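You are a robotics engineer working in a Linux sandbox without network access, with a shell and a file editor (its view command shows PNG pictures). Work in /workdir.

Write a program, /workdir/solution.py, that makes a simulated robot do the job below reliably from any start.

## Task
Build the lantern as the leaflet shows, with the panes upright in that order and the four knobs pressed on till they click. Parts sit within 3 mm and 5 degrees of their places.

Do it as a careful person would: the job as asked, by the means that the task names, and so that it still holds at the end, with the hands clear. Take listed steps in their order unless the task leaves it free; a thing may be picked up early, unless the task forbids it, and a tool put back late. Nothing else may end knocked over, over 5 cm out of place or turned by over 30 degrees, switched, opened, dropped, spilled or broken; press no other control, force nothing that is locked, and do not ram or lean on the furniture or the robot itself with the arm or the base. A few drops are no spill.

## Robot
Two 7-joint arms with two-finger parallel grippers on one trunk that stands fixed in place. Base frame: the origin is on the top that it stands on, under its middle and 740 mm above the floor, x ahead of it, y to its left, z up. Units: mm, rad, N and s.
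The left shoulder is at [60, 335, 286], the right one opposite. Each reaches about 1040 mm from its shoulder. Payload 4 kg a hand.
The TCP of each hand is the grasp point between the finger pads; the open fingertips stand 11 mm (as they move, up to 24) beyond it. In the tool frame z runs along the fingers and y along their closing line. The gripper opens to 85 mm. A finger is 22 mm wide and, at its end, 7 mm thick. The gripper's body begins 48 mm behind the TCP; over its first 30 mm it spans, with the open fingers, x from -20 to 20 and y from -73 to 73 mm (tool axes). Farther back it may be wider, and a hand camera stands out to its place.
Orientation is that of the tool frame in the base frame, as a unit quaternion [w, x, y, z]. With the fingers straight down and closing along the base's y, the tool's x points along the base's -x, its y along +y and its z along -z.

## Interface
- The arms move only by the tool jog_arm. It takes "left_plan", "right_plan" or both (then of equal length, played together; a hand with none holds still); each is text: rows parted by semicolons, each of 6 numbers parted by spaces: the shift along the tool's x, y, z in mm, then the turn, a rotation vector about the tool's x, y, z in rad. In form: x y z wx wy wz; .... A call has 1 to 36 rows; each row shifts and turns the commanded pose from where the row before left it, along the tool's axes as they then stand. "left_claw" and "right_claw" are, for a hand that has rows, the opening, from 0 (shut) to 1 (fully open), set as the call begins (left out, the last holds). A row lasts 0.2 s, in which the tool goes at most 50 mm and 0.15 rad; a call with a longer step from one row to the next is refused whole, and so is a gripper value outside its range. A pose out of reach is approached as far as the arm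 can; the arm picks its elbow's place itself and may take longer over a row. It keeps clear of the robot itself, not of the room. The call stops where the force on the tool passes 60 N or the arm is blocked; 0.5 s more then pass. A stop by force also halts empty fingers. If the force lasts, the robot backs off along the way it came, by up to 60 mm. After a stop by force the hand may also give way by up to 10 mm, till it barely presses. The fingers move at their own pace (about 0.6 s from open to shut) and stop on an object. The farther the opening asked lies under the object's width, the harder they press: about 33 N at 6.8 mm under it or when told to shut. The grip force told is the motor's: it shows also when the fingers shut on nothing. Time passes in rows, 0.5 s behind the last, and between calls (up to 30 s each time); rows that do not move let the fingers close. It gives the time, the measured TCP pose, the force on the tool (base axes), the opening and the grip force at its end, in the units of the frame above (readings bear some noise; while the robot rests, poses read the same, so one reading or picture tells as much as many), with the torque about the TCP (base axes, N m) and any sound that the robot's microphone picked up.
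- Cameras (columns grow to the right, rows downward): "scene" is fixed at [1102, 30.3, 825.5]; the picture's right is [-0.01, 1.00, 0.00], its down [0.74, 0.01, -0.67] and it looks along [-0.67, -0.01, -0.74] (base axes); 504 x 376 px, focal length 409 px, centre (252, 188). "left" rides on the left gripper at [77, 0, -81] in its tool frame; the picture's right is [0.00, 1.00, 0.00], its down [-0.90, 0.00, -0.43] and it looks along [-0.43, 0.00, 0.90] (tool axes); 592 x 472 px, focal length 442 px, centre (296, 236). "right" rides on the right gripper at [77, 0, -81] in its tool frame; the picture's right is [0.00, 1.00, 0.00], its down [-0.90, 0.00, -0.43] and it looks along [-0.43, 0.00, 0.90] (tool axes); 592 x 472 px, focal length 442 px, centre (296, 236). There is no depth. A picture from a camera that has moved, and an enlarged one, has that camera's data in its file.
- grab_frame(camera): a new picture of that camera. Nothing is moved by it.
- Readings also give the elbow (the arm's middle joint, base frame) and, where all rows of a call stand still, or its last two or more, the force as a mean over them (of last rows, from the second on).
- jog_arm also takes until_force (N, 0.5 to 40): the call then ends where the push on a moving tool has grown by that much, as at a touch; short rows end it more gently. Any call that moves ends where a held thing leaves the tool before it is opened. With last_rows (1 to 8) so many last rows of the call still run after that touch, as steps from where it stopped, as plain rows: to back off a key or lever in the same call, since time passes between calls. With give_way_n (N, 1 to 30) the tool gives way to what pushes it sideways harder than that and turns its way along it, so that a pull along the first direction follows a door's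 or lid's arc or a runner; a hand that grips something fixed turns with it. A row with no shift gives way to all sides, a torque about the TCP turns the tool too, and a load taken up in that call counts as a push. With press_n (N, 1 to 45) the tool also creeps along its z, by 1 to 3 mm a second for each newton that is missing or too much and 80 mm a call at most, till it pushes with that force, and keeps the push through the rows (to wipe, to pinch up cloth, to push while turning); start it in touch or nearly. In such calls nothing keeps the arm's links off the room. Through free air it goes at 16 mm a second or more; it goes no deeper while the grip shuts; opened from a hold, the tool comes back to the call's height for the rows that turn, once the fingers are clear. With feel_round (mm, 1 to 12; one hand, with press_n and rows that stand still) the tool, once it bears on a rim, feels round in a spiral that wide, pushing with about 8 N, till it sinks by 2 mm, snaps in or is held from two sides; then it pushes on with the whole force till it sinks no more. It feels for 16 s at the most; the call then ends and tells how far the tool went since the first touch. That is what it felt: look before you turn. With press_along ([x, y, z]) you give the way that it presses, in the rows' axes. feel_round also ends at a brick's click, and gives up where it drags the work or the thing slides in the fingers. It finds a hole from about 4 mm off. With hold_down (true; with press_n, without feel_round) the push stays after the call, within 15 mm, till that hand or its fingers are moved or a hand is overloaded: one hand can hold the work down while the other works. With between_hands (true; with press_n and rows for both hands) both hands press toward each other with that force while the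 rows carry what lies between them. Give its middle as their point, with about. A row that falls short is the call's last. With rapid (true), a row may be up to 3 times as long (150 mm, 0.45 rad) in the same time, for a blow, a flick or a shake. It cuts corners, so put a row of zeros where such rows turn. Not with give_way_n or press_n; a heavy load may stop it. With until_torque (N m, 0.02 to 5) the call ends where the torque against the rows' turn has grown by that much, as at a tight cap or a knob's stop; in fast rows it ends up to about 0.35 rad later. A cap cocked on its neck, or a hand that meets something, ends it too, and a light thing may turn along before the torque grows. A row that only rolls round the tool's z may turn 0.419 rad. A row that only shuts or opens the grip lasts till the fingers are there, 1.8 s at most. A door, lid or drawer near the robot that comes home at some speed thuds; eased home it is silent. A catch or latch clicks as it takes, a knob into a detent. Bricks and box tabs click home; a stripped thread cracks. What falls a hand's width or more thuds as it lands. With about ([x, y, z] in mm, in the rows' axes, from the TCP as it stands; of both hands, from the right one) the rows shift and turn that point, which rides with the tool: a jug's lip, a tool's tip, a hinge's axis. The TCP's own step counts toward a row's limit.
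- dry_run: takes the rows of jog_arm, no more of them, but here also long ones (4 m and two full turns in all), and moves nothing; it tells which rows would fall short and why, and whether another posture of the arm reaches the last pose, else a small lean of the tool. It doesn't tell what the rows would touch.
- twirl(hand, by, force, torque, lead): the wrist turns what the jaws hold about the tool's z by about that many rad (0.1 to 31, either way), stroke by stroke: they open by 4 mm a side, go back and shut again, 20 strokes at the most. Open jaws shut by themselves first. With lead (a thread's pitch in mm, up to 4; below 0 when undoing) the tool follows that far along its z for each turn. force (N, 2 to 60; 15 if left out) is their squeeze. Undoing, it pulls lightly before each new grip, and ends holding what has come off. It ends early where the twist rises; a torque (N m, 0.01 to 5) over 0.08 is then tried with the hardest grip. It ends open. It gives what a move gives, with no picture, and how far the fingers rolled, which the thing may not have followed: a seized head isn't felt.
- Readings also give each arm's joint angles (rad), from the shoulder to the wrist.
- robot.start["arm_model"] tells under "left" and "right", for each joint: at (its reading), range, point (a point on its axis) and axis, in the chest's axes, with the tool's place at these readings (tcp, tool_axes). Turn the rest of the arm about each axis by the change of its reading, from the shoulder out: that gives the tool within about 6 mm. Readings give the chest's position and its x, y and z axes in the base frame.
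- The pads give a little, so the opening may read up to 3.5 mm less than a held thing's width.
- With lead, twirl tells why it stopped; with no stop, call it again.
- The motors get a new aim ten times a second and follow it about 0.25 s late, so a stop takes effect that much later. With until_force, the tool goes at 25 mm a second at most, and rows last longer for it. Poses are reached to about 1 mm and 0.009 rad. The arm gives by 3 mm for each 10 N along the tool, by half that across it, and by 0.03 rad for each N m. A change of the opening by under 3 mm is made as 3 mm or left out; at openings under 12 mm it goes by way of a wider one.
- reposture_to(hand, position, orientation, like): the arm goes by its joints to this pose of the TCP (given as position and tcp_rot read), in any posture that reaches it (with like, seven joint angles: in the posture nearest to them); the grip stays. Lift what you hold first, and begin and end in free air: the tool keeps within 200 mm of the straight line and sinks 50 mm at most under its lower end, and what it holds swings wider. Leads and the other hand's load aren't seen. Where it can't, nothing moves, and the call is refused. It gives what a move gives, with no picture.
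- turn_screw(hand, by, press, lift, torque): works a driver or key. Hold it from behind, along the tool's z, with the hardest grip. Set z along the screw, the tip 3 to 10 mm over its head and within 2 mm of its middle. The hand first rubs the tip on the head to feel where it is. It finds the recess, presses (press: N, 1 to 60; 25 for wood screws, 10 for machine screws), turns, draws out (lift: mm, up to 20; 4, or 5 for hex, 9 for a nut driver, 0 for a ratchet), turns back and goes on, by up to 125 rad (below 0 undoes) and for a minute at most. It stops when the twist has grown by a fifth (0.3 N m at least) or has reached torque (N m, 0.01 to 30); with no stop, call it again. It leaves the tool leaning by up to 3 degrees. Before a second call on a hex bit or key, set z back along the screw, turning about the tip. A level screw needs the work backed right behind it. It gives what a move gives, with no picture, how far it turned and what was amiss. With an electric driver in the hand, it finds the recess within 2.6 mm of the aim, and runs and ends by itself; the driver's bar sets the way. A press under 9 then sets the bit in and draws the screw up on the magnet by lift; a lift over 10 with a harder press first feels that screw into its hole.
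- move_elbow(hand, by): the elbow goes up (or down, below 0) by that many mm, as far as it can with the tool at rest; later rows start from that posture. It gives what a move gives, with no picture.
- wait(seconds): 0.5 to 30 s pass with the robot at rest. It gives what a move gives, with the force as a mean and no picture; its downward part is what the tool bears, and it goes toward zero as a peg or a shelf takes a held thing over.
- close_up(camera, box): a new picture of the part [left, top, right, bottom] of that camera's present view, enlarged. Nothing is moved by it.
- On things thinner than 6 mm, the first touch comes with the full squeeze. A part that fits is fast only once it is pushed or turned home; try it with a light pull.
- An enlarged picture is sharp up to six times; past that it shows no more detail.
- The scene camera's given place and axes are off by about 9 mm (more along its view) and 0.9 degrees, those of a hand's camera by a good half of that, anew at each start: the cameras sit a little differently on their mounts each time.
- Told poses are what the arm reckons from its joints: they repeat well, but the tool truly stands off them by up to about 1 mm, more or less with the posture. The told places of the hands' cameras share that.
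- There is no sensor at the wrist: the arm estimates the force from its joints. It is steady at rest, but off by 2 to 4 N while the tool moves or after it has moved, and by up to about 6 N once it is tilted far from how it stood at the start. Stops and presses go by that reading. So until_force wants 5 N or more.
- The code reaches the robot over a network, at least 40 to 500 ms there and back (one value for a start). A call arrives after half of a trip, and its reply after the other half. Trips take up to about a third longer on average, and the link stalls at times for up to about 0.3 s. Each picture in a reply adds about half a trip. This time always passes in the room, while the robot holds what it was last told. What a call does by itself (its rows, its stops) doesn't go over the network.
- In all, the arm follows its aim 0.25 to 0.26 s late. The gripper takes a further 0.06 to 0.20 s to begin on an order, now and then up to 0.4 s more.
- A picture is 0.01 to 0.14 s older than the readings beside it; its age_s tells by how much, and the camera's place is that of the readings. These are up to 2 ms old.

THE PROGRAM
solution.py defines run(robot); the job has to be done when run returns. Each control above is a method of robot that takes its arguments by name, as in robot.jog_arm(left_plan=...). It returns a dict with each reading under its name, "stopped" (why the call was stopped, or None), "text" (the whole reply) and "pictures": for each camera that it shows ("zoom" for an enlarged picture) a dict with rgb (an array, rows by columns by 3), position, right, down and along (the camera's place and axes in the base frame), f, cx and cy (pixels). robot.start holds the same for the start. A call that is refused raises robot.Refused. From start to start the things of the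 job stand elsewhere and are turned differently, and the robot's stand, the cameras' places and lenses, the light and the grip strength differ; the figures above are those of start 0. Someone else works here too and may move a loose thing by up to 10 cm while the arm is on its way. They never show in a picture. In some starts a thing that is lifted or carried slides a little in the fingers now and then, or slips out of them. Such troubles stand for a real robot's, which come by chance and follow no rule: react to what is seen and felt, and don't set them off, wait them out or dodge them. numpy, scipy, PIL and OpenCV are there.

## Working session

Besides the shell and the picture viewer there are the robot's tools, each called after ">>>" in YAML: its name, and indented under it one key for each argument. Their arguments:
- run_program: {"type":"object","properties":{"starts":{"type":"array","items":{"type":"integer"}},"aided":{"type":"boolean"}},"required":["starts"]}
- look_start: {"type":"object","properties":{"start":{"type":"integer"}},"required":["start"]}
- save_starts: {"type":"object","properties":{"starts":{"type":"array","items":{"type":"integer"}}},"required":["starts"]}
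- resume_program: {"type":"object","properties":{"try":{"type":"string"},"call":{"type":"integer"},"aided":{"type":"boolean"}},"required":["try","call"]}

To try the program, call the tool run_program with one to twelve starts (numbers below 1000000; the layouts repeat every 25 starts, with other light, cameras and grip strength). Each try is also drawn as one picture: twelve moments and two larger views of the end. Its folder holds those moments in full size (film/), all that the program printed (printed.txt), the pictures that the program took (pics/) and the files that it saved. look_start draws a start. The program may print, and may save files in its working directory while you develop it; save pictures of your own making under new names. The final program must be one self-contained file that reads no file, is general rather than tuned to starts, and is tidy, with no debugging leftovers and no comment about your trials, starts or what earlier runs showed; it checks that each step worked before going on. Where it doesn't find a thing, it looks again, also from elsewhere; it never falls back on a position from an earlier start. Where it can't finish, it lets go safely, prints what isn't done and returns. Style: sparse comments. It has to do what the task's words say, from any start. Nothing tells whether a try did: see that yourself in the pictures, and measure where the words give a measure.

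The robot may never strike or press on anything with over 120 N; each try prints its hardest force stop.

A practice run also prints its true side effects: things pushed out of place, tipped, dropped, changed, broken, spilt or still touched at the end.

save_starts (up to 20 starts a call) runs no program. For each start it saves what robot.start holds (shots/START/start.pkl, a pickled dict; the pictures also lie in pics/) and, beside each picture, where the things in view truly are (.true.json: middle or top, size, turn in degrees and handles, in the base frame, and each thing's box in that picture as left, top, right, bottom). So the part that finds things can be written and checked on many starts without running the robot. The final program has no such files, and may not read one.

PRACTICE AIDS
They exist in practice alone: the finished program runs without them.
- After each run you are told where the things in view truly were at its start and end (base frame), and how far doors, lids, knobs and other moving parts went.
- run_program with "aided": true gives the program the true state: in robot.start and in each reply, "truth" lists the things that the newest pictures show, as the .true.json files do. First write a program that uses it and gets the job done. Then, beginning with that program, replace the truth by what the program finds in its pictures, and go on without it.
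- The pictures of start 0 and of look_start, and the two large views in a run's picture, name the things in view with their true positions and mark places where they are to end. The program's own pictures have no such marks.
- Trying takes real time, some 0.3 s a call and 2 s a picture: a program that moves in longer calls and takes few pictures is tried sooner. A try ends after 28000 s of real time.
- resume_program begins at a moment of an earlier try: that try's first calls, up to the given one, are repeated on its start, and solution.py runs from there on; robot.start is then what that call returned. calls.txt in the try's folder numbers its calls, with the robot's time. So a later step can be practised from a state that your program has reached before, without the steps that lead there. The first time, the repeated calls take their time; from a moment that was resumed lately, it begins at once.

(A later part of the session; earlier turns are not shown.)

```bash
cd /workdir && cat src/c_vision.py && cat src/b_shapes.py
```

```text
# ---------------------------------------------------------------- seeing

# Hue (degrees) and saturation: no, full, full and no membership; then the least brightness.
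COLOURS = {
    'brown': ((-5, 10, 28, 33), (0.06, 0.14, 1, 2), 0.0),
    'wood': ((22, 27, 42, 50), (0.24, 0.34, 1, 2), 0.1),
    'glare': ((40, 46, 66, 74), (0.09, 0.14, 0.34, 0.42), 0.74),
    'gold': ((33, 39, 62, 80), (0.3, 0.45, 1, 2), 0.12),
    'paper': ((-190, -180, 180, 190), (-1, 0, 0.13, 0.22), 0.6),
    'white': ((-190, -180, 180, 190), (-1, 0, 0.13, 0.22), 0.72),
    'mat': ((140, 155, 190, 200), (0.12, 0.2, 1, 2), 0.12),
    'pink': ((295, 310, 348, 358), (0.06, 0.14, 1, 2), 0.2),
    'yellow': ((40, 45, 62, 70), (0.3, 0.45, 1, 2), 0.25),
    'green': ((85, 100, 138, 150), (0.15, 0.25, 1, 2), 0.18),
    'blue': ((192, 200, 225, 240), (0.2, 0.35, 1, 2), 0.25),
}
MAT = np.array([0.63, 1.0, 0.97])  # the mat's colour, by which each camera's cast is measured
BLENDS = {'tan': ('wood', 'glare'), 'stained': [shape.colour for shape in PANES]}


class Camera:
    def __init__(self, robot, name):
        self.robot, self.name = robot, name
        self.mount = Pose()  # where it truly sits, relative to its told place
        self.casts = []
        self.sight = View(robot.start['pictures'][name], self)

    def balanced(self, rgb):
        """The picture, from 0 to 1, less the camera's colour cast, which fades in the highlights."""
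        rgb = np.float32(rgb) / 255
        coarse = cv2.resize(rgb, (100, 80), interpolation=cv2.INTER_AREA)
        h, s, v = cv2.split(cv2.cvtColor(coarse, cv2.COLOR_RGB2HSV))
        mat = coarse[(abs(h - 170) < 45) & (s > 0.1) & (v > 0.25)]
        if len(mat) > 1000:
            self.casts.append(np.median(mat / mat[:, 1:2], axis=0) / MAT)
        cast = np.median(self.casts or [1], axis=0)
        return np.float32(rgb / cast ** np.interp(rgb.min(2, keepdims=True), (0.75, 1), (0.75, 0))).clip(0, 1)

    def shoot(self, points=None, border=12.0):
        """A picture, enlarged to the points and a border (mm) round them if any are given."""
        sight = self.sight
        if points is not None:
            pixels = sight.project(points)
            pad = border * sight.f / norm(points.mean(0) - sight.pose.p)
            low, high = (pixels.min(0) - pad).clip(0, sight.size), (pixels.max(0) + pad).clip(0, sight.size)
            zoom = min(5.0, *(sight.size / np.maximum(high - low, 1)))
            if zoom > 1.15:
                half = sight.size / zoom / 2
                middle = np.clip((low + high) / 2, half, sight.size - half)
                reply = self.robot.close_up(camera=self.name, box=[int(v) for v in np.r_[middle - half, middle + half]])
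                return View(reply['pictures']['zoom'], self)
        return View(self.robot.grab_frame(camera=self.name)['pictures'][self.name], self)


class View:
    def __init__(self, picture, camera):
        self.rgb, self.camera, self.f = camera.balanced(picture['rgb']), camera, picture['f']
        u, _, vt = np.linalg.svd(np.c_[picture['right'], picture['down'], picture['along']])
        self.told = Pose(picture['position'], u @ vt)
        self.middle = np.array([picture['cx'], picture['cy']]) - 0.5
        self.size = np.array(self.rgb.shape[1::-1])
        self.blockers, self.table, self.maps = [], None, {}

    pose = property(lambda self: self.told @ self.camera.mount)

    def without(self, solids, table=None):
        """The view less the solids and, with the table's outline, less what lies beyond that."""
        view = copy.copy(self)
        view.blockers, view.table, view.maps = self.blockers + solids, table, {}
        return view

    def project(self, points):
        q = self.pose.local(points)
        return self.middle + self.f * q[..., :2] / np.maximum(q[..., 2:], 1.0)

    def rays(self, pixels):
        return np.c_[(pixels - self.middle) / self.f, np.ones(len(pixels))] @ self.pose.R.T

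    def ground(self, pixels):
        rays = self.rays(pixels)
        return self.pose.p - rays * self.pose.p[2] / np.minimum(rays[:, 2:], -0.05)

    def shows(self, points, border=2):
        pixels = self.project(points)
        return ((pixels > border) & (pixels < self.size - 1 - border)).all(-1)

    def layer(self, name):
        """The picture in Lab or HSV, its unblocked part, its lines (as doubled angles) or the membership of a colour."""
        if name in self.maps:
            return self.maps[name]
        if name == 'lab':
            out = cv2.cvtColor(self.rgb, cv2.COLOR_RGB2Lab) * np.float32([1, 1.3, 1.3])
        elif name == 'light':
            out = self.layer('lab')[..., 0]
        elif name == 'hsv':
            out = cv2.cvtColor(cv2.GaussianBlur(self.rgb, (0, 0), 0.8), cv2.COLOR_RGB2HSV)
        elif name == 'open':
            rows, columns = np.mgrid[2:self.size[1]:4, 2:self.size[0]:4]
            pixels = np.c_[columns.ravel(), rows.ravel()]
            free = ~hidden(self.pose.p + 3000 * self.rays(pixels), self.pose.p, self.blockers)
            if self.table is not None:
                free &= inset(self.ground(pixels), self.table) > 0
            free = ndimage.minimum_filter(free.reshape(rows.shape), 3)
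            out = cv2.resize(free.astype(np.float32), tuple(map(int, self.size)), interpolation=cv2.INTER_NEAREST)
        elif name == 'lines':
            lab = cv2.GaussianBlur(self.layer('lab'), (0, 0), 0.7)
            slope = ((np.gradient(lab, axis=0) - 1j * np.gradient(lab, axis=1)) ** 2).sum(2)
            out = ndimage.gaussian_filter(slope / (abs(slope) + 25) * self.layer('open'), 1.8)
        elif name == 'board':
            out = self.layer('open') - self.layer('mat')
        elif name in BLENDS:
            out = np.max([self.layer(colour) for colour in BLENDS[name]], axis=0)
        else:
            hues, saturations, dark = COLOURS[name]
            h, s, v = cv2.split(self.layer('hsv'))
            h = (h - np.mean(hues) + 180) % 360 - 180 + np.mean(hues)
            out = (np.interp(h, hues, (0, 1, 1, 0)) * np.interp(s, saturations, (0, 1, 1, 0))
                   * np.interp(v, (dark - 0.08, dark + 0.08), (0, 1))).astype(np.float32) * self.layer('open')
        self.maps[name] = out
        return out

    def sample(self, points, *names):
        pixels = np.rint(self.project(points)).astype(int)
        shown = ((pixels >= 0) & (pixels < self.size)).all(-1)
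        pixels[~shown] = 0
        return [self.layer(name)[pixels[..., 1], pixels[..., 0]] * shown for name in names]

    def probe(self, edges, reach):
        """Looks across each edge for steps in colour: their offsets (mm), their strengths and the way across."""
        pose = self.pose
        points = edges[:, :3]
        across = unit(np.cross(edges[:, 3:], points - pose.p))
        pixels = self.project(points)
        along = unit(self.project(points + 0.1 * edges[:, 3:]) - pixels)
        normal = along[:, ::-1] * (1, -1)
        scale = ((self.project(points + 0.1 * across) - pixels) * normal).sum(1) / 0.1
        span = np.ceil(min(reach * np.median(abs(scale)), 70)) + 4
        steps = np.arange(-span, span + 0.1, 0.5)
        strip = 0
        for side in (-1, 0, 1):
            grid = ((pixels + side * along)[:, None] + steps[:, None] * normal[:, None]).astype(np.float32)
            strip = strip + cv2.remap(self.layer('lab'), grid, None, cv2.INTER_LINEAR, borderMode=cv2.BORDER_REPLICATE)
        slope = norm(ndimage.gaussian_filter1d(strip / 3, 1.8, axis=1, order=1), axis=2) * 2
        before, here, after = slope[:, :-2], slope[:, 1:-1], slope[:, 2:]
        peaks = here * ((here >= before) & (here > after))
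        best = np.argsort(-peaks, axis=1)[:, :5]
        fine = steps[1:-1] + 0.25 * (after - before) / np.maximum(2 * here - before - after, 1e-6)
        height = np.take_along_axis(peaks, best, 1)
        nearby = np.take_along_axis(ndimage.maximum_filter1d(here, 21, axis=1), best, 1)
        strength = height ** 2 / (height ** 2 + 1.5 ** 2) * height / (nearby + 1e-6)
        offsets = np.take_along_axis(fine, best, 1).clip(-span, span) / scale[:, None]
        return offsets, strength, across, 1 / abs(scale)


def visible(things, view, others=()):
    eye = view.pose.p
    edges = np.vstack([moved(t.shape.outline(t.pose.local(eye)), t.pose) for t in things])
    edges = edges[view.shows(edges[:, :3]) & (norm(np.cross(edges[:, 3:], unit(edges[:, :3] - eye)), axis=1) > 0.1)]
    return edges[~hidden(edges[:, :3], eye, solids_of(things) + list(others) + view.blockers)]


def agree(slopes, offsets, strengths, pixel, reach, tries):
    """The small move (in units of doubt) that lays most model edges on picture edges, and the share that it lays there."""
    def support(moves, width):
        miss = (offsets - (moves @ slopes.T)[..., None]) / np.hypot(width, 0.7 * pixel)[:, None]
        return strengths * np.exp(-0.5 * miss.astype(np.float32) ** 2)

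    def merit(moves, width):
        return support(moves, width).max(2).mean(1) - 0.004 * (moves ** 2).sum(1)

    count = slopes.shape[1]
    moves = np.vstack([np.zeros(count), rng.normal(0, 0.8, (tries, count))])
    moves = moves[np.r_[0, np.argsort(-merit(moves, reach / 7))[:min(tries, 8)]]]
    for width in np.geomspace(max(reach / 4, 0.25), 0.15, 8):
        weights = support(moves, width)
        wanted = offsets[np.arange(len(offsets)), weights.argmax(2)]
        weights = weights.max(2) / (width ** 2 + 0.5 * pixel ** 2) / 8
        normal = np.einsum('mn,ni,nj->mij', weights, slopes, slopes) + np.eye(count)
        moves = np.linalg.solve(normal, ((weights * wanted) @ slopes)[..., None])[..., 0]
    best = moves[merit(moves, 0.2).argmax()]
    return best, float(support(best[None], 0.3).max(2).mean())


def fit(things, views, twists, reach, others=(), pivot=None):
    """Moves the things as one until their edges lie on those in the views. Gives the share of edges that match."""
    share = 0.0
    for part, tries in ((1, 300), (0.4, 0)):
        centre = things[0].centre if pivot is None else pivot
        rows = []
        for view in views:
            edges = visible(things, view, others)
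            if len(edges):
                edges = edges[np.linspace(0, len(edges) - 1, min(len(edges), 1200 // len(views))).astype(int)]
                offsets, strengths, across, pixel = view.probe(edges, reach * part)
                rows.append((np.c_[across, np.cross(edges[:, :3] - centre, across)] @ twists.T, offsets, strengths, pixel))
        if sum(len(row[0]) for row in rows) < 12:
            return 0.0
        move, share = agree(*map(np.concatenate, zip(*rows)), reach * part, tries)
        displace(things, Pose(centre).twisted(move @ twists) @ Pose(-centre))
    return share


def level(shift, yaw, lift=0.3):
    return freedom([X * shift, Y * shift, Z * lift], [Z * yaw * DEG])


def loose(shift, angle):
    return freedom(np.eye(3) * shift, np.eye(3) * angle * DEG)


def coverage(points, colour, views):
    """How much of each set of points has the colour, over the views that show it."""
    hits = seen = 0
    for view in views:
        member, shown = view.sample(points, colour, 'open')
        hits, seen = hits + member.sum(-1), seen + shown.sum(-1)
    return hits / np.maximum(seen, 0.7 * points.shape[-2] * min(len(views), 2))


def table_outline(views):
    """The sides of the hull round the large patches of mat in the views."""
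    points = []
    for view in views:
        labels = ndimage.label(ndimage.binary_opening(ndimage.binary_closing(view.layer('mat') > 0.5), iterations=2))[0]
        sizes = np.bincount(labels[labels > 0], minlength=1)
        points.append(view.ground(np.argwhere(sizes[labels] > 0.15 * sizes.max())[:, ::-1]))
    return ConvexHull(np.vstack(points)[:, :2]).equations


def inset(points, outline):
    return -(points[:, :2] @ outline[:, :2].T + outline[:, 2]).max(1)


def likeness(shape, poses, views, count=120):
    """How well the colours and lines of the views speak for the shape in each of the poses."""
    marks = sum(weight * coverage(poses @ points[:count], colour, views) for (colour, weight), points in shape.cues.items())
    edges = shape.edges[::len(shape.edges) // count + 1]
    points, ahead = poses @ edges[:, :3], poses @ (edges[:, :3] + edges[:, 3:])
    for view in views:
        way = unit(view.project(ahead) - view.project(points)) @ (1, -1j)
        marks += (view.sample(points, 'lines')[0] * way ** 2).real.mean(-1) * 1.5 / len(views)
    return marks


def propose(shape, views, rests, allowed, keep, tumble=0.0):
    """Poses in which the shape, resting in one of the given ways, fills a patch of its colour; the likeliest first."""
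    def spun(turns, angles):
        return Rotation.from_rotvec(angles).as_matrix() @ turns

    core, n = shape.inside.mean(0), 40000
    places, turns = [np.zeros((0, 3))], [np.zeros((0, 3, 3))]
    for view in views:
        pixels = np.argwhere(view.layer(shape.colour) > 0.5)[:, ::-1]
        if len(pixels):
            rays = view.rays(rng.choice(pixels, n))
            which = rng.integers(len(rests), size=n)
            R = spun(np.array([r.R for r in rests])[which], np.outer(rng.uniform(-np.pi, np.pi, n), Z))
            arms = np.einsum('nij,nj->ni', R, rng.choice(shape.inside, n))
            drop = np.array([r.p[2] for r in rests])[which] + arms[:, 2] - view.pose.p[2]
            p = view.pose.p + rays * (drop / np.minimum(rays[:, 2], -0.05))[:, None] - arms
            good = np.flatnonzero(allowed(p + R @ core))[:12000 // len(views)]
            places.append(p[good])
            turns.append(R[good])
    places, turns = np.concatenate(places), np.concatenate(turns)
    if not len(places):
        return []
    order = np.argsort(-likeness(shape, Pose(places, turns), views, 50))
    cells = np.floor(np.c_[(places + turns @ core)[:, :2] / max(0.4 * shape.radius, 25), turns[:, :2, 0], turns[:, 2, 2] + 0.5])
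    best = order[np.sort(np.unique(cells[order], axis=0, return_index=True)[1])[:20 + 12 * keep]]
    places, turns = places[best], turns[best]
    for size in np.geomspace(0.3, 0.015, 14):
        noise = rng.normal(0, size, (len(places), 16, 6)) * np.linspace(0, 1, 16)[:, None]
        noise = noise.reshape(-1, 6) * (1, 1, tumble / 8, tumble, tumble, 1.5 + tumble)
        p, R = places.repeat(16, 0), turns.repeat(16, 0)
        Rs = spun(R, noise[:, 3:])
        ps = p + (R - Rs) @ core + noise[:, :3] * shape.radius * 0.6
        marks = likeness(shape, Pose(ps, Rs), views).reshape(-1, 16)
        best = 16 * np.arange(len(places)) + marks.argmax(1)
        places, turns = ps[best], Rs[best]
    found = []
    for k in np.argsort(-marks.max(1)):
        pose = Pose(places[k], turns[k])
        if marks[k].max() > 0.1 and all(norm(pose @ core - other.pose @ core) > 17 for other in found):
            found.append(Thing(shape, pose))
    return found[:keep]


def filled(thing, views, others=()):
    """The share of the thing's unhidden body that has its colour."""
    hits = seen = 0
    for view in views:
        points = thing.pose @ thing.shape.inside
        member, shown = view.sample(points[~hidden(points, view.pose.p, others)], thing.shape.colour, 'open')
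        hits, seen = hits + member.sum(), seen + shown.sum()
    return hits / max(seen, 20)


def grooved(post, views, others):
    """How well dark stripes on the post's faces, and their lack, agree with where its grooves should be."""
    strips = np.array([[(8.1, y, z) for z in range(8, 96, 4)] for y in (0, -4.8, 4.8)])
    total = 0.0
    for view, (quarter, sign) in itertools.product(views, zip(QUARTERS, (1, 1, -1, -1))):
        face = post.pose @ quarter
        light, shown = view.sample(face @ strips, 'light', 'open')
        clear = shown.all(0) & ~hidden(face @ strips[0], view.pose.p, others)
        if between(face.x, view.pose.p - post.centre) < 81 * DEG and clear.sum() > 6:
            darker = np.median(1 - light[0, clear] / (light[1:, clear].min(0) + 1))
            total += sign * np.clip(darker - 0.13, -0.08, 0.08)
    return total


def upright_motif(pane, views, others):
    """How well the motif agrees with which end of the pane is taken for its top, from -1 to 1."""
    spots = np.array([(side * x, 0, z) for x, z in MARKS[pane.shape] for side in (-1, 1)])
    total = 0.0
    for view in views:
        face = spots + Y * 1.5 * np.sign(pane.pose.local(view.pose.p)[1])
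        pairs = pane.pose @ np.array([face, UPENDED @ face])
        light, shown = view.sample(pairs, 'light', 'open')
        clear = shown.all(0) & ~hidden(pairs.reshape(-1, 3), view.pose.p, others).reshape(2, -1).any(0)
        total += np.mean(np.clip((light[0] - light[1]) / 10, -1, 1) * clear) / len(views)
    return total


def locate(things, view, others=()):
    """Fits copies of the things to a view whose camera may sit well off its told place. Gives them and the match."""
    best = (things, 0.0)
    for scatter in (0, 5, 5, 8, 8, 8, 12, 12, 12, 12, 16, 16):
        trial = copies(things, Pose(rng.normal(0, scatter, 3)))
        fit(trial, [view], level(6, 2, 7), 14, others)
        fit(trial, [view], loose(2, 0.5), 4, others)
        best = max(best, (trial, fit(trial, [view], loose(1, 0.5), 2, others)), key=lambda result: result[1])
        if best[1] > 0.65:
            break
    return best


def calibrate(camera, things, views, others=()):
    """Finds the camera's mount from views of things that stood still. Gives the mismatch (mm) of each view."""
    first = things[0].pose
    seen = []
    for view in views:
        trial, share = locate(things, view, others)
        if share > 0.45:
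            edges = visible(trial, view, others)[:, :3]
            seen.append((view, trial[0].pose.local(edges), view.project(edges)))
    if len(seen) < 4:
        return None

    def misses(x):
        camera.mount = Pose().twisted(x[:6])
        pose = first.twisted(np.r_[x[6:8], -first.p[2], 0, 0, x[8]])
        return pose, [(v.project(pose @ p) - pixels).ravel() * norm(v.pose.p - pose.p) / v.f / len(p) ** 0.5
                      for v, p, pixels in seen]

    doubt = np.r_[[5] * 3, [0.01] * 3, 50, 50, 1]
    x = least_squares(lambda x: np.concatenate(misses(x)[1] + [0.1 * x / doubt]), np.zeros(9), x_scale=doubt).x
    pose, left = misses(x)
    displace(things, pose @ first.inv())
    return np.array([norm(miss) for miss in left])


def align(view, things, shift, angle, others=()):
    """Corrects the place of the view's camera so that it sees the things where they are known to be."""
    eye, trial = view.pose, copies(things)
    reach = 2.5 * angle * DEG * norm(eye.p - things[0].centre)
    share = fit(trial, [view], freedom(turns=eye.R.T * angle * DEG), reach, others, eye.p)
    if shift:
        share = fit(trial, [view], loose(shift, shift / 20), 2 * shift, others)
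    if share > 0.3:
        view.camera.mount = view.told.inv() @ things[0].pose @ trial[0].pose.inv() @ eye
    return share > 0.3


# ---------------------------------------------------------------- the kit

class Shape:
    """What a thing is made of: solids, sharp edges, turned surfaces, and points that have or lack its colour."""

    def __init__(self, name, colour, solids, edges, lathes=(), halo=(7, 7, 7), cues=None):
        self.name, self.colour, self.solids, self.lathes = name, colour, solids, lathes
        self.edges = np.vstack(edges)
        self.hull = np.vstack([self.edges] + [ring(r, z)[::3] for profile in lathes for r, z in profile])[:, :3]
        cube = np.array(list(itertools.product((-1, 1), repeat=3)))
        self.corners = np.vstack([s.pose @ (cube * s.half) for s in solids])
        low, high = self.corners.min(0), self.corners.max(0)
        self.centre, self.radius = (low + high) / 2, norm(high - low) / 2
        if cues is None:
            cloud = rng.uniform(low - halo, high + halo, (20000, 3))
            gap = np.min([s.distance(cloud) for s in solids], axis=0) / max(halo)
            cues = {(colour, 1): cloud[gap < 0][:150], (colour, -1): cloud[(gap > 0.5) & (gap < 1)][:150]}
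        self.cues, self.inside = cues, cues[colour, 1]

    def outline(self, eye):
        return np.vstack([self.edges] + [contour(profile, eye) for profile in self.lathes])


class Thing:
    def __init__(self, shape, pose):
        self.shape, self.pose = shape, pose

    centre = property(lambda self: self.pose @ self.shape.centre)
    corners = property(lambda self: self.pose @ self.shape.corners)
    solids = property(lambda self: [s.at(self.pose) for s in self.shape.solids])
    lean = property(lambda self: between(self.pose.z, Z))


def solids_of(things):
    return [s for thing in things for s in thing.solids]


def copies(things, change=Pose()):
    return [Thing(t.shape, change @ t.pose) for t in things]


def displace(things, change):
    for thing in things:
        thing.pose = change @ thing.pose


def assembly(name, colour, things):
    keys = sorted({key for t in things for key in t.shape.cues})
    cues = {key: rng.permutation(np.vstack([t.pose @ t.shape.cues[key] for t in things if key in t.shape.cues]))
            for key in keys}
    edges = [moved(t.shape.edges[::4 if k else 1], t.pose) for k, t in enumerate(things)]
    return Shape(name, colour, solids_of(things), edges, cues=cues)


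def pane(name, colour):
    rim = CORNERS * (37.5, 1.5)
    return Shape(name, colour, [box((-37.5, -1.5, 0), (37.5, 1.5, 99))],
                 [loop(rim, z, 4) for z in (0, 99)] + [line((*c, 0), (*c, 99), 4) for c in rim]
                 + [line((x, -1.2, z), (x, 1.2, z), 0.4) for x in (-37.5, 37.5) for z in (0, 99)], halo=(12, 0, 12))


PITCH, DECK, TENON, BODY, PIN, FRAME_THICK, RECESS = 42.0, 20.0, 12.0, 100.0, 118.0, 10.0, 4.0
QUARTERS = spins(4)

BASE = Shape('base', 'brown', [box((-56, -56, 0), (56, 56, DECK - 0.6))],
             [square(55.7, DECK, 6), square(56, 0, 12), ring(19.4, DECK - 0.5)]
             + [square(5.4, DECK - 0.6, 1.5, c * PITCH) for c in CORNERS], halo=(14, 14, 0))

SECTION = np.array([(-8, -8), (8, -8), (8, -2.15), (4, -2.15), (4, 2.15), (8, 2.15), (8, 8),
                    (2.15, 8), (2.15, 4), (-2.15, 4), (-2.15, 8), (-8, 8)]).clip(-7.92, 7.92)
POST = Shape('post', 'tan',
             [box((-7.92, -7.92, 0), (x, y, BODY)) for x, y in ((7.92, -2.15), (4, 4), (-2.15, 7.92))]
             + [box((2.15, 2.15, 0), (7.92, 7.92, BODY)), box((-5, -5, -TENON), (5, 5, 0)), rod(3.5, BODY, PIN - 1.2)],
             [loop(SECTION, 0, 1.5), loop(SECTION, BODY, 1), square(5, -TENON, 1), ring(2.3, PIN)]
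             + [line((*c, 0), (*c, BODY), 5) for c in SECTION if abs(c).max() > 7],
             [[(3.5, BODY), (3.5, PIN - 1.2), (2.3, PIN)]])

FRAME = Shape('frame', 'brown',
              [box((-56, 32, 0), (56, 56, FRAME_THICK)).at(quarter) for quarter in QUARTERS],
              [square(half, z, step) for half in (56, 32) for z, step in ((0, 8), (FRAME_THICK, 4))]
              + [ring(4.1, FRAME_THICK, c * PITCH) for c in CORNERS], halo=(12, 12, 0))

TEALIGHT = Shape('tealight', 'white', [rod(18.3, 0.2, 15.8), rod(3, 16, 30)], [ring(18.3, 0.2), ring(18.3, 15.8)],
                 [[(18.5, 0), (18.5, 16)], [(1.8, 17), (4.4, 22), (3.2, 29), (0.1, 35)]])

KNOB_HEIGHT = 22.0
KNOB = Shape('knob', 'gold', [rod(8.2, 0, 8.9), rod(9.2, 11.3, 15), rod(7.7, 10, 18.9), rod(4, 18, 21.4)],
             [ring(8.25, 0.1), ring(4.6, 0), ring(8.2, 9.1)],
             [[(8.5, 0.5), (8.5, 8.7)], [(7.9, 9.4), (9.2, 11.3), (9.7, 14.1), (7.9, 18.9), (4.1, 21.5), (0.1, 22)]], halo=(5, 5, 5))

# In the leaflet's order, anticlockwise from above.
PANES = [pane('blossom pane', 'pink'), pane('sun pane', 'yellow'), pane('leaf pane', 'green'), pane('snowflake pane', 'blue')]

# Spots (x, z) of a motif that are white, while those half a turn round are coloured. The other motifs have no top.
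MARKS = {PANES[0]: [(0, 70), (0, 73), (22, 55), (14, 32)], PANES[2]: [(2, 75), (2, 79), (2, 82), (15, 69)]}
UPENDED = Pose(2 * PANES[0].centre) @ tilted(180)

HOLES = [Pose((x, 75, 16)) for x in (-78, -26, 26, 78)]
POST_BOARD = Shape('post board', 'board', [box((-110, -120, 0), (110, 120, 16))],
                   [loop(CORNERS * (110, 120), z, 5) for z in (0, 16)] + [moved(square(5.5, 0, 1.5), hole) for hole in HOLES],
                   halo=(20, 20, 0))
POST_RACK = assembly('post rack', 'tan', [Thing(POST_BOARD, Pose())] + [Thing(POST, hole) for hole in HOLES])

SLOTS = [Pose((-75, y, 9)) for y in (-87, -29, 29, 87)]
PANE_BOARD = Shape('pane board', 'board', [box((-120, -120, 0), (120, 120, 9))]
                   + [box((-30, 2 * s, 0), (30, 8 * s, 16)).at(slot) for slot in SLOTS for s in (-1, 1)],
                   [square(120, z, 5) for z in (0, 9)]
                   + [moved(loop(CORNERS * (30, 3) + (0, y), 16, 4), slot) for slot in SLOTS for y in (-5, 5)], halo=(20, 20, 0))
PANE_RACK = assembly('pane rack', 'stained', [Thing(PANE_BOARD, Pose())] + [Thing(pane('pane', 'stained'), s) for s in SLOTS])

LEAFLET = Shape('leaflet', 'paper', [box((-210, 0, -3), (210, 297, 0))],
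                [loop(CORNERS * (210, 148.5) + (0, 148.5), 0, 10)], halo=(30, 30, 0))
LEAFLET_REST = Pose((0, 0, 2), turn(X * 62 * DEG))
LEAFLET.cues['paper', 0.6] = rng.uniform((-210, 0, 0), (210, 297, 0), (150, 3))
LEAFLET.cues['paper', -0.7] = rng.uniform((15, 30, 0), (190, 100, 0), (150, 3))  # its two dark figures
STAND = Shape('stand', 'board', [box((-210, 0, 0), (210, 190, 3))]
              + [box((x - 2, 32 * k, 60 * k - 60), (x + 2, 205 - 26 * k, 60 * k)) for x in (-126, 126) for k in (1, 2, 3)],
              [loop(CORNERS * (210, 95) + (0, 95), 3, 10)] + [line((x, 179.5, 3), (x, 103, 180), 10) for x in (-126, 126)])

STEPS = [TEALIGHT] + [POST] * 4 + PANES + [FRAME] + [KNOB] * 4

# Where the parts belong, in the base's frame.
POST_SEATS = [q @ Pose((-PITCH, -PITCH, DECK)) for q in QUARTERS]
PANE_SEATS = [q @ Pose((0, -PITCH, DECK)) for q in QUARTERS]
KNOB_SEATS = [seat.shifted(Z * (BODY + FRAME_THICK)) for seat in POST_SEATS]
TEALIGHT_SEAT = Pose(Z * (DECK - RECESS))
```

```bash
cd /workdir && sed -n 60,115p src/e_bench.py && cat core.py && cat tw4.py && cat tw.py
```

```text
        hopeless = share < 0.5 and filled(best, views, others) < 0.3
        if hopeless or shape not in STEPS or (0.72 if shape in PANES + [FRAME] else 0.57) < share < before + 0.04:
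            break
    return best, share


class Bench:
    """What is known of the table, and the looking that keeps it true."""

    def __init__(self, robot):
        self.arms = [Arm(robot, 'right'), Arm(robot, 'left')]
        self.scene = Camera(robot, 'scene')
        self.things, self.built, self.boards, self.easel = [], [], [], []  # the easel is the leaflet and its stand
        self.picture, self.views = None, []  # of the whole table, and of the thing last inspected
        self.unknown = 280.0  # how high things may stand that have not been found yet
        self.berths = {arm: self.berth(arm) for arm in self.arms}

    def trunk(self):
        return [rod(47, 0, 340, *arm.chain.foot[:2]) for arm in self.arms] + [rod(55, 0, 120), rod(36, 0, 700)]

    def others(self, *things):
        return solids_of([t for t in self.things if t not in things])

    def obstacles(self, *things):
        idle = [s for arm in self.arms if arm is not self.arm for s in arm.solids()]
        roof = [box((0, -700, -1), (1200, 700, self.unknown))]
        return self.others(self.arm.load, *things) + self.trunk() + idle + roof

    def overview(self, points=None, border=15.0):
        view = self.scene.shoot(points, border)
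        view.blockers = [s for arm in self.arms for s in arm.solids()]
        return view

    def home(self, arm, reach=450, angle=0.5):
        return arm.chain.from_polar([reach, angle * np.sign(arm.chain.foot[1]), 400, 0, 0, 0])

    def berth(self, arm):
        """Where the arm waits: at home, or farther aside if it would hide much from the scene camera there."""
        poses = self.home(arm), self.home(arm, 330, 1.35)
        shown = [self.scene.sight.without(arm.solids(pose)).layer('open').mean() for pose in poses]
        return poses[int(shown[1] > 1.12 * shown[0])]

    def rise(self, arm):
        high = arm.chain.from_polar(arm.chain.raised(arm.chain.polar(arm.tool), 400))
        arm.retreat(Z, -arm.tool.z)
        arm.glide(high, 40, 0)

    def unfold(self):
        for arm in self.arms:
            self.rise(arm)
        for arm in self.arms[::-1]:
            arm.reposture(self.home(arm))

    def straighten(self, tolerance):
        """Where the joints have wandered from the plain posture, goes home and takes that again. Tells whether it did."""
import glob,pickle,sys
for _f in sorted(glob.glob('/workdir/src/*.py')): exec(compile(open(_f).read(),_f,'exec'))
np.set_printoptions(suppress=True,linewidth=200,precision=2)
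from mont import mont
class Cam0(Camera):
    def __init__(s,name): s.name=name; s.mount=Pose(); s.casts=[]
def load_view(f,cams):
    d=pickle.load(open(f,'rb')); cam=cams.setdefault(d['cam'],Cam0(d['cam']))
    d['pic']['rgb']=cv2.imdecode(d['png'],1)
    v=View(d['pic'],cam); v.blockers=[Solid(k,Pose(p,R),h) for k,p,R,h in d['blockers']]; v.info=d; v.mount=Pose(*d['mount']); return v
def load_run(n,start=None,which=None):
    run=glob.glob('/workdir/runs/%03d_*%s'%(n,'' if start is None else 'start%d'%start))[0]; cams={}
    V=[load_view(f,cams) for f in (sorted(glob.glob(run+'/view*.pkl')) if which is None else [run+'/view%03d.pkl'%i for i in which])]
    for v in V: v.camera.mount=v.mount
    return V
def draw(v,things,others=(),k=1,im=None,col=(0,0,255)):
    if im is None: im=cv2.resize(np.uint8(v.rgb*255+.5)[:,:,::-1],None,fx=k,fy=k,interpolation=cv2.INTER_CUBIC)
    if things:
        for u in v.project(visible(things,v,others)[:,:3]): cv2.circle(im,tuple(np.round(((u+.5)*k-.5)*16).astype(int)),12,col,-1,cv2.LINE_AA,4)
    return im
def desc(t): return '%s c%s yaw%.1f lean%.1f'%(t.shape.name,t.centre.round(1),bearing(t.pose.x)/DEG,t.lean/DEG)
def truths(V):
    out=[]
    for v in V:
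        for t in v.info['truth'] or []:
            if not any(o['name']==t['name'] and o['centre']==t['centre'] for o in out): out.append(t)
    return out
def cal12(s):
    V=load_run(12,s); T=truths(V); t=[t for t in T if 'base' in t['name']][0]
    b=Thing(BASE,standing(flat(t['centre']),t['yaw']*DEG))
    for _ in range(2): calibrate(V[1].camera,[b],V[7:12])
    return V,T,b
SHAPES={s.name:s for s in [BASE,POST,FRAME,TEALIGHT,KNOB,POST_BOARD,PANE_BOARD,POST_RACK,PANE_RACK,LEAFLET,STAND]+PANES}
def world(v):
    out=[]
    for n,p,R,built,held in v.info['extra']['things']:
        t=Thing(SHAPES[n],Pose(p,R)); t.built=built; t.held=held; out.append(t)
    return out
class FakeRobot:
    class Refused(Exception): pass
    def __init__(s,start): s.start=pickle.load(open('/workdir/shots/%d/start.pkl'%start,'rb'))
def builder(n,s,i,shot=None):
    v=load_run(n,s,[i])[0]; b=Builder(FakeRobot(s%25 if shot is None else shot)); b.things=world(v); b.built=[t for t in b.things if t.built]; b.built.sort(key=lambda t:t.shape is not BASE)
    b.boards=[t for t in b.things if t.shape in (PANE_BOARD,POST_BOARD)]; b.easel=[t for t in b.things if t.shape in (LEAFLET,STAND)]; b.unknown=0; b.picture=load_run(n,s,[0])[0]
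    for a in b.arms: a.aim=a.tool=b.home(a); a.joints=a.chain.posture(a.tool)
    return b
from tw import *
if 'off' in sys.argv: Camera.balanced=lambda s,rgb: np.float32(rgb)/255
S=sorted(map(int,os.listdir('shots'))); bad=[]; n=0
for s in [s for s in S if s>100][:60]:
    b=Builder(FakeRobot(s)); v=b.scene.sight; v.blockers=[x for a in b.arms for x in a.solids()]; L=leaflet(s); n+=1
    T=truth(s)+truth(s%25)
    tb=[t for t in T if 'base' in t['name']][0]; base=Thing(BASE,standing(flat(tb['centre']),tb['yaw']*DEG))
    k=[norm(flat(t.centre-base.centre))<45 for t in b.sightings(BASE,[v],2,[Pose()])]
    if not k[:1]==[True]: bad.append('%d:base%s'%(s,'2nd' if any(k) else 'NO'))
    b.things=[base]; b.built=[base]; align(v,[base],0,1.2)
    try:
        g=b.add_leaflet([v]); d=norm(g.centre-L.centre)
        if d>25: bad.append('%d:leaf%.0f'%(s,d))
    except Trouble: bad.append('%d:leafNO'%s)
    b.things=[base,L]
    for shape,key in ((PANE_RACK,'sun pane'),(POST_RACK,'lantern post')):
        c=np.mean([t['centre'] for t in T if t['name']==key],0)
        k=[norm(flat(t.centre-c))<135 for t in b.sightings(shape,[v],2,[Pose()])]
        if not k[:1]==[True]: bad.append('%d:%s%s'%(s,shape.name,'2nd' if any(k) else 'NO'))
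print(n,bad)
from core import *
from tr import truth
import os
rows=[]
def leaflet(s):
    for k in (s,s%25,s%25+1000,s%25+1025,s%25+25,s%25+50):
        if os.path.exists(f'shots/{k}'):
            for t in truth(k):
                if 'leaflet' in t['name']: return Thing(LEAFLET,standing(flat(t['centre']),t['yaw']*DEG)@Pose((0,-93,0))@LEAFLET_REST)
if __name__=='__main__':
  for s in sorted(map(int,os.listdir('shots'))):
    b=Builder(FakeRobot(s)); L=leaflet(s)
    for c in ('scene','right','left'):
        v=View(b.arms[0].robot.start['pictures'][c],Cam0(c)); v.blockers=[x for a in b.arms for x in a.solids()] if c=='scene' else []
        rgb=cv2.GaussianBlur(v.rgb.astype(float),(0,0),.8); m=v.layer('mat')>.5
        mat=np.median(rgb[m],0) if m.sum()>500 else np.full(3,np.nan)
        pap=np.full(3,np.nan)
        if L:
            P=L.pose@rng.uniform((-200,5,0),(200,290,0),(1500,3)); P=P[v.shows(P)&~hidden(P,v.pose.p,v.blockers)]
            if len(P)>100 and L.pose.local(v.pose.p)[2]>20:
                u=v.project(P).round().astype(int); x=rgb[u[:,1],u[:,0]]; pap=np.median(x[x.sum(1)>np.percentile(x.sum(1),55)],0)
        lo=rgb.min(2); top=np.median(rgb[(lo>np.percentile(lo,95))],0)
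        rows.append((s,c,mat,pap,top,m.mean()))
  pickle.dump(rows,open('/tmp/wb.pkl','wb'))
```

```bash
cd /workdir && ls runs | head -150 | tr '\n' ' '; ls runs/039_start209 | head -30; grep -n -i "leaflet" runs/039_start209/log.txt | head; cat dev_log.py dev_run.py
```

```text
003_start0 004_start0 007_start2 008_start0 009_start0 010_start0 011_start0 012_start13 012_start17 012_start22 012_start24 012_start6 012_start9 013_start24 014_start4 014_start5 015_start4 016_start1 016_start18 016_start5 016_start7 016_start8 016_start9 017_start1 017_start18 017_start22 017_start24 017_start8 017_start9 018_start1 019_start1 020_start1 020_start22 020_start24 020_start8 020_start9 021_start10 021_start12 021_start2 021_start20 022_start100 022_start102 022_start103 022_start106 022_start109 022_start110 022_start111 022_start112 022_start113 022_start114 022_start115 022_start116 023_start117 023_start119 023_start120 023_start121 023_start123 023_start140 023_start2 023_start22 023_start9 024_start141 024_start142 024_start143 024_start144 024_start145 024_start146 024_start147 024_start148 024_start149 024_start150 024_start151 024_start152 025_start153 025_start154 025_start155 025_start156 025_start157 025_start158 025_start159 025_start160 025_start161 025_start162 025_start163 025_start164 029_start1003 029_start1013 029_start153 029_start165 029_start166 029_start167 029_start168 029_start169 029_start170 029_start171 029_start172 029_start56 031_start56 032_start56 033_start56 034_start171 034_start173 034_start174 034_start175 034_start176 034_start177 034_start178 034_start179 034_start180 034_start181 034_start182 034_start183 036_start181 036_start183 036_start184 036_start185 036_start186 036_start187 036_start188 036_start189 036_start190 036_start191 036_start192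 036_start193 037_start187 038_start194 038_start195 038_start196 038_start197 038_start198 038_start199 038_start200 038_start201 038_start202 038_start203 038_start204 038_start205 039_start206 039_start207 039_start208 039_start209 039_start210 039_start211 039_start212 039_start213 039_start214 039_start215 039_start216 039_start217 040_start209 calls.txt
film
film.png
log.txt
pics
printed.txt
solution.py
state0053.pkl
state0145.pkl
state0185.pkl
state0229.pkl
state0270.pkl
state0311.pkl
state0339.pkl
state0367.pkl
state0397.pkl
state0427.pkl
state0458.pkl
state0492.pkl
state0532.pkl
state0572.pkl
state0635.pkl
view000.pkl
view001.pkl
view002.pkl
view003.pkl
view004.pkl
view005.pkl
view006.pkl
view007.pkl
3:[c14 t29 v1] sightings ['leaflet c[572.   -6.4 132.4] yaw2.4 lean62.0/-88', 'leaflet c[546.5  -6.8 132.4] yaw2.3 lean62.0/-88', 'leaflet c[305.   72.9 132.4] yaw-51.6 lean62.0/-142', 'leaflet c[623.7  -3.5 132.4] yaw3.5 lean62.0/-86']
4:[c14 t29 v1] leaflet 1 leaflet c[573.2  -5.2 131.4] yaw2.2 lean62.0/-88
5:[c17 t35 v2] sightings ['leaflet c[570.2  -5.5 132.4] yaw2.5 lean62.0/-87', 'leaflet c[552.3  -1.2 132.4] yaw-3.3 lean62.0/-93', 'leaflet c[484.4  12.7 132.4] yaw-16.1 lean62.0/-106', 'leaflet c[ 648.6 -146.5  132.4] yaw-175.8 lean62.0/94']
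6:[c17 t35 v2] leaflet 2 leaflet c[573.6  -5.1 131.4] yaw2.2 lean62.0/-88
9:[c35 t60 v8] sightings ['leaflet c[567.1 -11.3 132.4] yaw0.5 lean62.0/-89', 'leaflet c[488.8  10.9 132.4] yaw-16.1 lean62.0/-106', 'leaflet c[368.5  -2.5 132.4] yaw-50.3 lean62.0/-140', 'leaflet c[508.4  28.8 132.4] yaw3.5 lean62.0/-86']
10:[c35 t60 v8] leaflet 2 leaflet c[576.2 -10.3 131.5] yaw2.2 lean62.0/-88
import pickle, time
np.set_printoptions(suppress=True, linewidth=200, precision=2)
_views = []
_LOG = open('log.txt', 'w')
_state = {'truth': None, 'calls': 0, 't': 0}
def note(*a):
    print('[c%d t%.0f v%d]' % (_state['calls'], _state['t'], len(_views) - 1), *a, file=_LOG, flush=True)
def _keep(view, extra=None):
    P = view.told
    pic = dict(position=P.p, right=P.x, down=P.y, along=P.z, f=view.f, cx=view.middle[0] + .5, cy=view.middle[1] + .5)
    pickle.dump(dict(pic=pic, png=cv2.imencode('.png', view.raw)[1], cam=view.camera.name, mount=(view.camera.mount.p, view.camera.mount.R), truth=_state['truth'], extra=extra,
                     blockers=[(s.kind, s.pose.p, s.pose.R, s.half) for s in view.blockers]), open('view%03d.pkl' % len(_views), 'wb'))
    view.number = len(_views)
    _views.append(0)
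def desc(t): return 'None' if t is None else '%s c%s yaw%.1f lean%.1f/%.0f'%(t.shape.name,t.centre.round(1),bearing(t.pose.x)/DEG,t.lean/DEG,bearing(t.pose.z)/DEG)
def hook(owner, name, after):
    f = owner[name] if isinstance(owner, dict) else getattr(owner, name)
    def g(*a, **k):
        r = f(*a, **k); after(r, *a, **k); return r
    owner.__setitem__(name, g) if isinstance(owner, dict) else setattr(owner, name, g)
def _world():
    b = _state['bench']
    return dict(things=[(t.shape.name, t.pose.p, t.pose.R, t in b.built, t is b.arm.load) for t in b.things], tool=(b.arm.tool.p, b.arm.tool.R), width=b.arm.width, call=_state['calls'])
hook(View, '__init__', lambda r, v, p, c: setattr(v, 'raw', np.asarray(p['rgb'])))
hook(Bench, '__init__', lambda r, b, *a: _state.update(bench=b))
hook(Arm, 'look', lambda v, *a, **k: _keep(v, _world()))
hook(Bench, 'overview', lambda v, *a, **k: _keep(v, _world()))
hook(globals(), 'likeliest', lambda r, g, v, o: g and g[0].shape is not LEAFLET and note('  likeliest', len(g), desc(r[0]), round(r[1], 2), r[0] and round(filled(r[0], v, o), 2)))
hook(globals(), 'calibrate', lambda r, c, t, *a: note('  calibrate', r, c.mount.p, rotvec(c.mount.R) / DEG, desc(t[0])))
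hook(globals(), 'align', lambda r, v, *a: r or note('  align failed'))
hook(Bench, 'add_leaflet', lambda r, b, v, *a: note('leaflet', len(v), desc(r)))
hook(Bench, 'straighten', lambda r, b, t: r and note('STRAIGHTENED', t))
hook(Bench, 'inspect', lambda r, b, t, *a, **k: note('inspect', r, desc(t)))
hook(Bench, 'sightings', lambda r, *a, **k: note('sightings', [desc(t) for t in r[:4]]))
hook(Arm, 'travel', lambda r, a, g, *x, **k: r or note('  no way to', a.chain.polar(g)))
hook(Trouble, '__init__', lambda r, e, *a: note('TROUBLE', *a))
class Spy:
    def __init__(s, robot): s.r = robot; s.start = robot.start; s.Refused = robot.Refused
    def __getattr__(s, n):
        def call(**k):
            _state['calls'] += 1
            r = getattr(s.r, n)(**k)
            _state['t'] = r.get('t', _state['t'])
            if r.get('truth'): _state['truth'] = r['truth']
            odd = [l for l in r['text'].split('\n') if not l.startswith(('t:', 'left_', 'right_', 'chest', 'left joints', 'right joints', 'taken', 'every row', 'stops so far')) and 'of its own' not in l]
            if odd or r['stopped']: note('   ', n, str(r['stopped']).replace('the force on the tool changed by as much as was asked; the commanded pose now lies on the row\'s line, as far along as the tool got', 'touch'), [o[:230] for o in odd if str(r['stopped']) not in o])
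            return r
        return call
def _off(part, t):
    d = t.inv() @ part.pose
    return d.p, rotvec(d.R) / DEG
hook(Builder, 'plan', lambda r, b, p: r and note('plan', p.shape.name, r.arm.name, 'tilt', round(between(r.grasp.hand.z, -Z) / DEG), r.grasp.exact, r.grasp.hand.p, r.opening, r.arm.chain.polar(r.pose @ r.grasp.hand), 'cost', round(r.cost), [round(c) for c, _ in b.staging], 'cpu', round(time.process_time())))
hook(Builder, 'take', lambda r, b, p: note('took', desc(p), 'width', b.arm.width, b.arm.reply[b.arm.name + '_finger_force']))
hook(Builder, 'gauge', lambda r, b, v: note('  gauge', len(v), round(r, 2), (b.arm.grip @ b.grasp.hand) @ (Z * 12) - Z * 12, rotvec((b.arm.grip @ b.grasp.hand).R) / DEG))
_line_up = Builder.line_up
def line_up(b, p, t, d, tol):
    note('  off', *_off(p, t), 'drift', b.arm.drifts[-1], len(b.arm.drifts)); return _line_up(b, p, t, d, tol)
Builder.line_up = line_up
hook(Builder, 'watch', lambda r, b, p, g: g and note('  watch', len(r), desc(g[0]), [round(fit(copies(g), [v], level(.01, .01, .01), 1, b.others(*g)), 2) for v in r]))
hook(Builder, 'lower', lambda r, b, p, t, d: note('  lower', r is None, *(_off(p, t) if r is None else [np.array([0, 0, r - d])])))
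hook(globals(), 'likeliest_hole', lambda r, m, s: m and note('  hole', r, 'last miss', m[-1], 'sight', s))
hook(Builder, 'press', lambda r, b, *a: note('PRESSED', b.all_clicked()))
hook(Builder, 'put', lambda r, b, p: note('PUT', bool(r), desc(p), *_off(p, min(b.seats(p.shape), key=lambda s: apart(s, p.pose)))))
hook(Arm, 'jog', lambda r, a, p, w=None, **k: 'press_n' in k and note('  pressed', k['press_n'], a.tool.p, a.reply[a.name + '_wrist_force'], a.width))
hook(Arm, 'travel', lambda r, a, g, *x, **k: r and apart(a.tool, g) > 4 and note('  arrived off', a.tool.p - g.p, twist_between(a.tool, g)))
def _save(r, b, *a):
    S = dict(things=[(t.shape.name, t.pose.p, t.pose.R) for t in b.things], built=[b.things.index(t) for t in b.built], boards=[b.things.index(t) for t in b.boards], arm=b.arms.index(b.arm),
             arms=[(a.camera.mount.p, a.camera.mount.R, a.calibrated, a.offsets, a.aim.p, a.aim.R, {k: v for k, v in a.reply.items() if k != 'pictures'}) for a in b.arms], scene=(b.scene.mount.p, b.scene.mount.R), picture=b.picture.rgb,
             start=b.arm.robot.start, calls=_state['calls'])
    pickle.dump(S, open('state%04d.pkl' % _state['calls'], 'wb')); note('STATE', len(b.built))
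hook(Builder, 'mount', _save); hook(Bench, 'survey', _save)
_run = run
def run(robot):
    robot = Spy(robot)
    if RESUME:
        S = pickle.loads(RESUME); robot.start = S['start']; _state['calls'] = S['calls']
        def survey(b):
            names = {s.name: s for s in STEPS + PANES + [FRAME, KNOB] + [BASE, LEAFLET, STAND, POST_BOARD, PANE_BOARD]}
            b.things = [Thing(names[n], Pose(p, R)) for n, p, R in S['things']]
            b.built, b.boards, b.arm, b.unknown = [b.things[k] for k in S['built']], [b.things[k] for k in S['boards']], b.arms[S['arm']], 0
            b.easel = [t for t in b.things if t.shape in (LEAFLET, STAND)]
            if len(b.easel) < 2: b.easel.append(Thing(STAND, b.easel[0].pose @ LEAFLET_REST.inv())); b.things.append(b.easel[1])
            for a, (p, R, c, o, ap, aR, reply) in zip(b.arms, S['arms']):
                a.reply = reply
                a.camera.mount, a.calibrated, a.offsets, a.aim = Pose(p, R), c, o, Pose(ap, aR); a.read(reply); a.clicks = 0
            b.arm.clicks = max(0, sum(t.shape is KNOB for t in b.built) - 1)
            b.scene.mount = Pose(*S['scene']); b.picture = b.scene.sight.without([]); b.picture.rgb = b.scene.balanced(S['picture']) if S['picture'].dtype == np.uint8 else S['picture']
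        Builder.survey, Builder.unfold = survey, lambda b: None
    try: _run(robot)
    except Exception:
        import traceback; note(traceback.format_exc()); print(traceback.format_exc()[-700:])
    note('END cpu', time.process_time())
DROPS = {}
_travel = Arm.travel
def travel(a, goal, solids, *x, **k):
    share = a.load and DROPS.get(a.load.shape.name, []) and DROPS[a.load.shape.name].pop(0)
    if not share: return _travel(a, goal, solids, *x, **k)
    def jog(poses, width=None):
        n = max(1, int(share * len(poses))); Arm.jog(a, poses[:n]); note('TROUBLE TESTDROP', desc(a.load))
        Arm.jog(a, poses[n - 1:n] * 2 + poses[n:n + 2], a.width + 12); raise a.loss()
    a.jog = jog
    try: return _travel(a, goal, solids, *x, **k)
    finally: del a.jog
Arm.travel = travel
def _follows(ok, a, path, solids):
    q = a.joints
    for pose in path * bool(ok): q = a.chain.solve(q, pose)
    a.foreseen = q
hook(Arm, 'follows', _follows)
def _elbow(r, a, g, *x, **k):
    if r:
        d = norm(a.chain.forward(a.foreseen)[1][3] - a.chain.forward(a.joints)[1][3])
        if d > 30: note('  elbow off', round(d), a.foreseen, a.joints)
hook(Arm, 'travel', _elbow)
_persist = Builder.persist
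def persist(b, step, tries):
    def logged():
        try: return step()
        except Trouble: raise
        except Exception:
            import traceback; note('TROUBLE EXC', traceback.format_exc()[-900:].replace(chr(10), ' | ')); raise
    return _persist(b, logged, tries)
Builder.persist = persist
hook(Arm, 'reconcile', lambda r, a, v: len(a.offsets) % 10 or note('  lens', a.name, a.tool.local(v.told.p) - LENS.p, a.bias, a.tool.p - a.told - a.bias))
hook(Bench, 'is_real', lambda r, b, f, sh, g: f.shape in (KNOB, TEALIGHT) and note('  real', bool(r), desc(f), round(sh, 2), [sum(len(visible([f], v, o)) for v in b.views) for o in (b.others(g), [])]))
hook(Arm, 'set_width', lambda r, a, w: 30 < w < 36.5 and not a.load and a.squeeze > 0.5 and note('  gentle', round(w, 1), a.width, a.squeeze, bool(r)))
```

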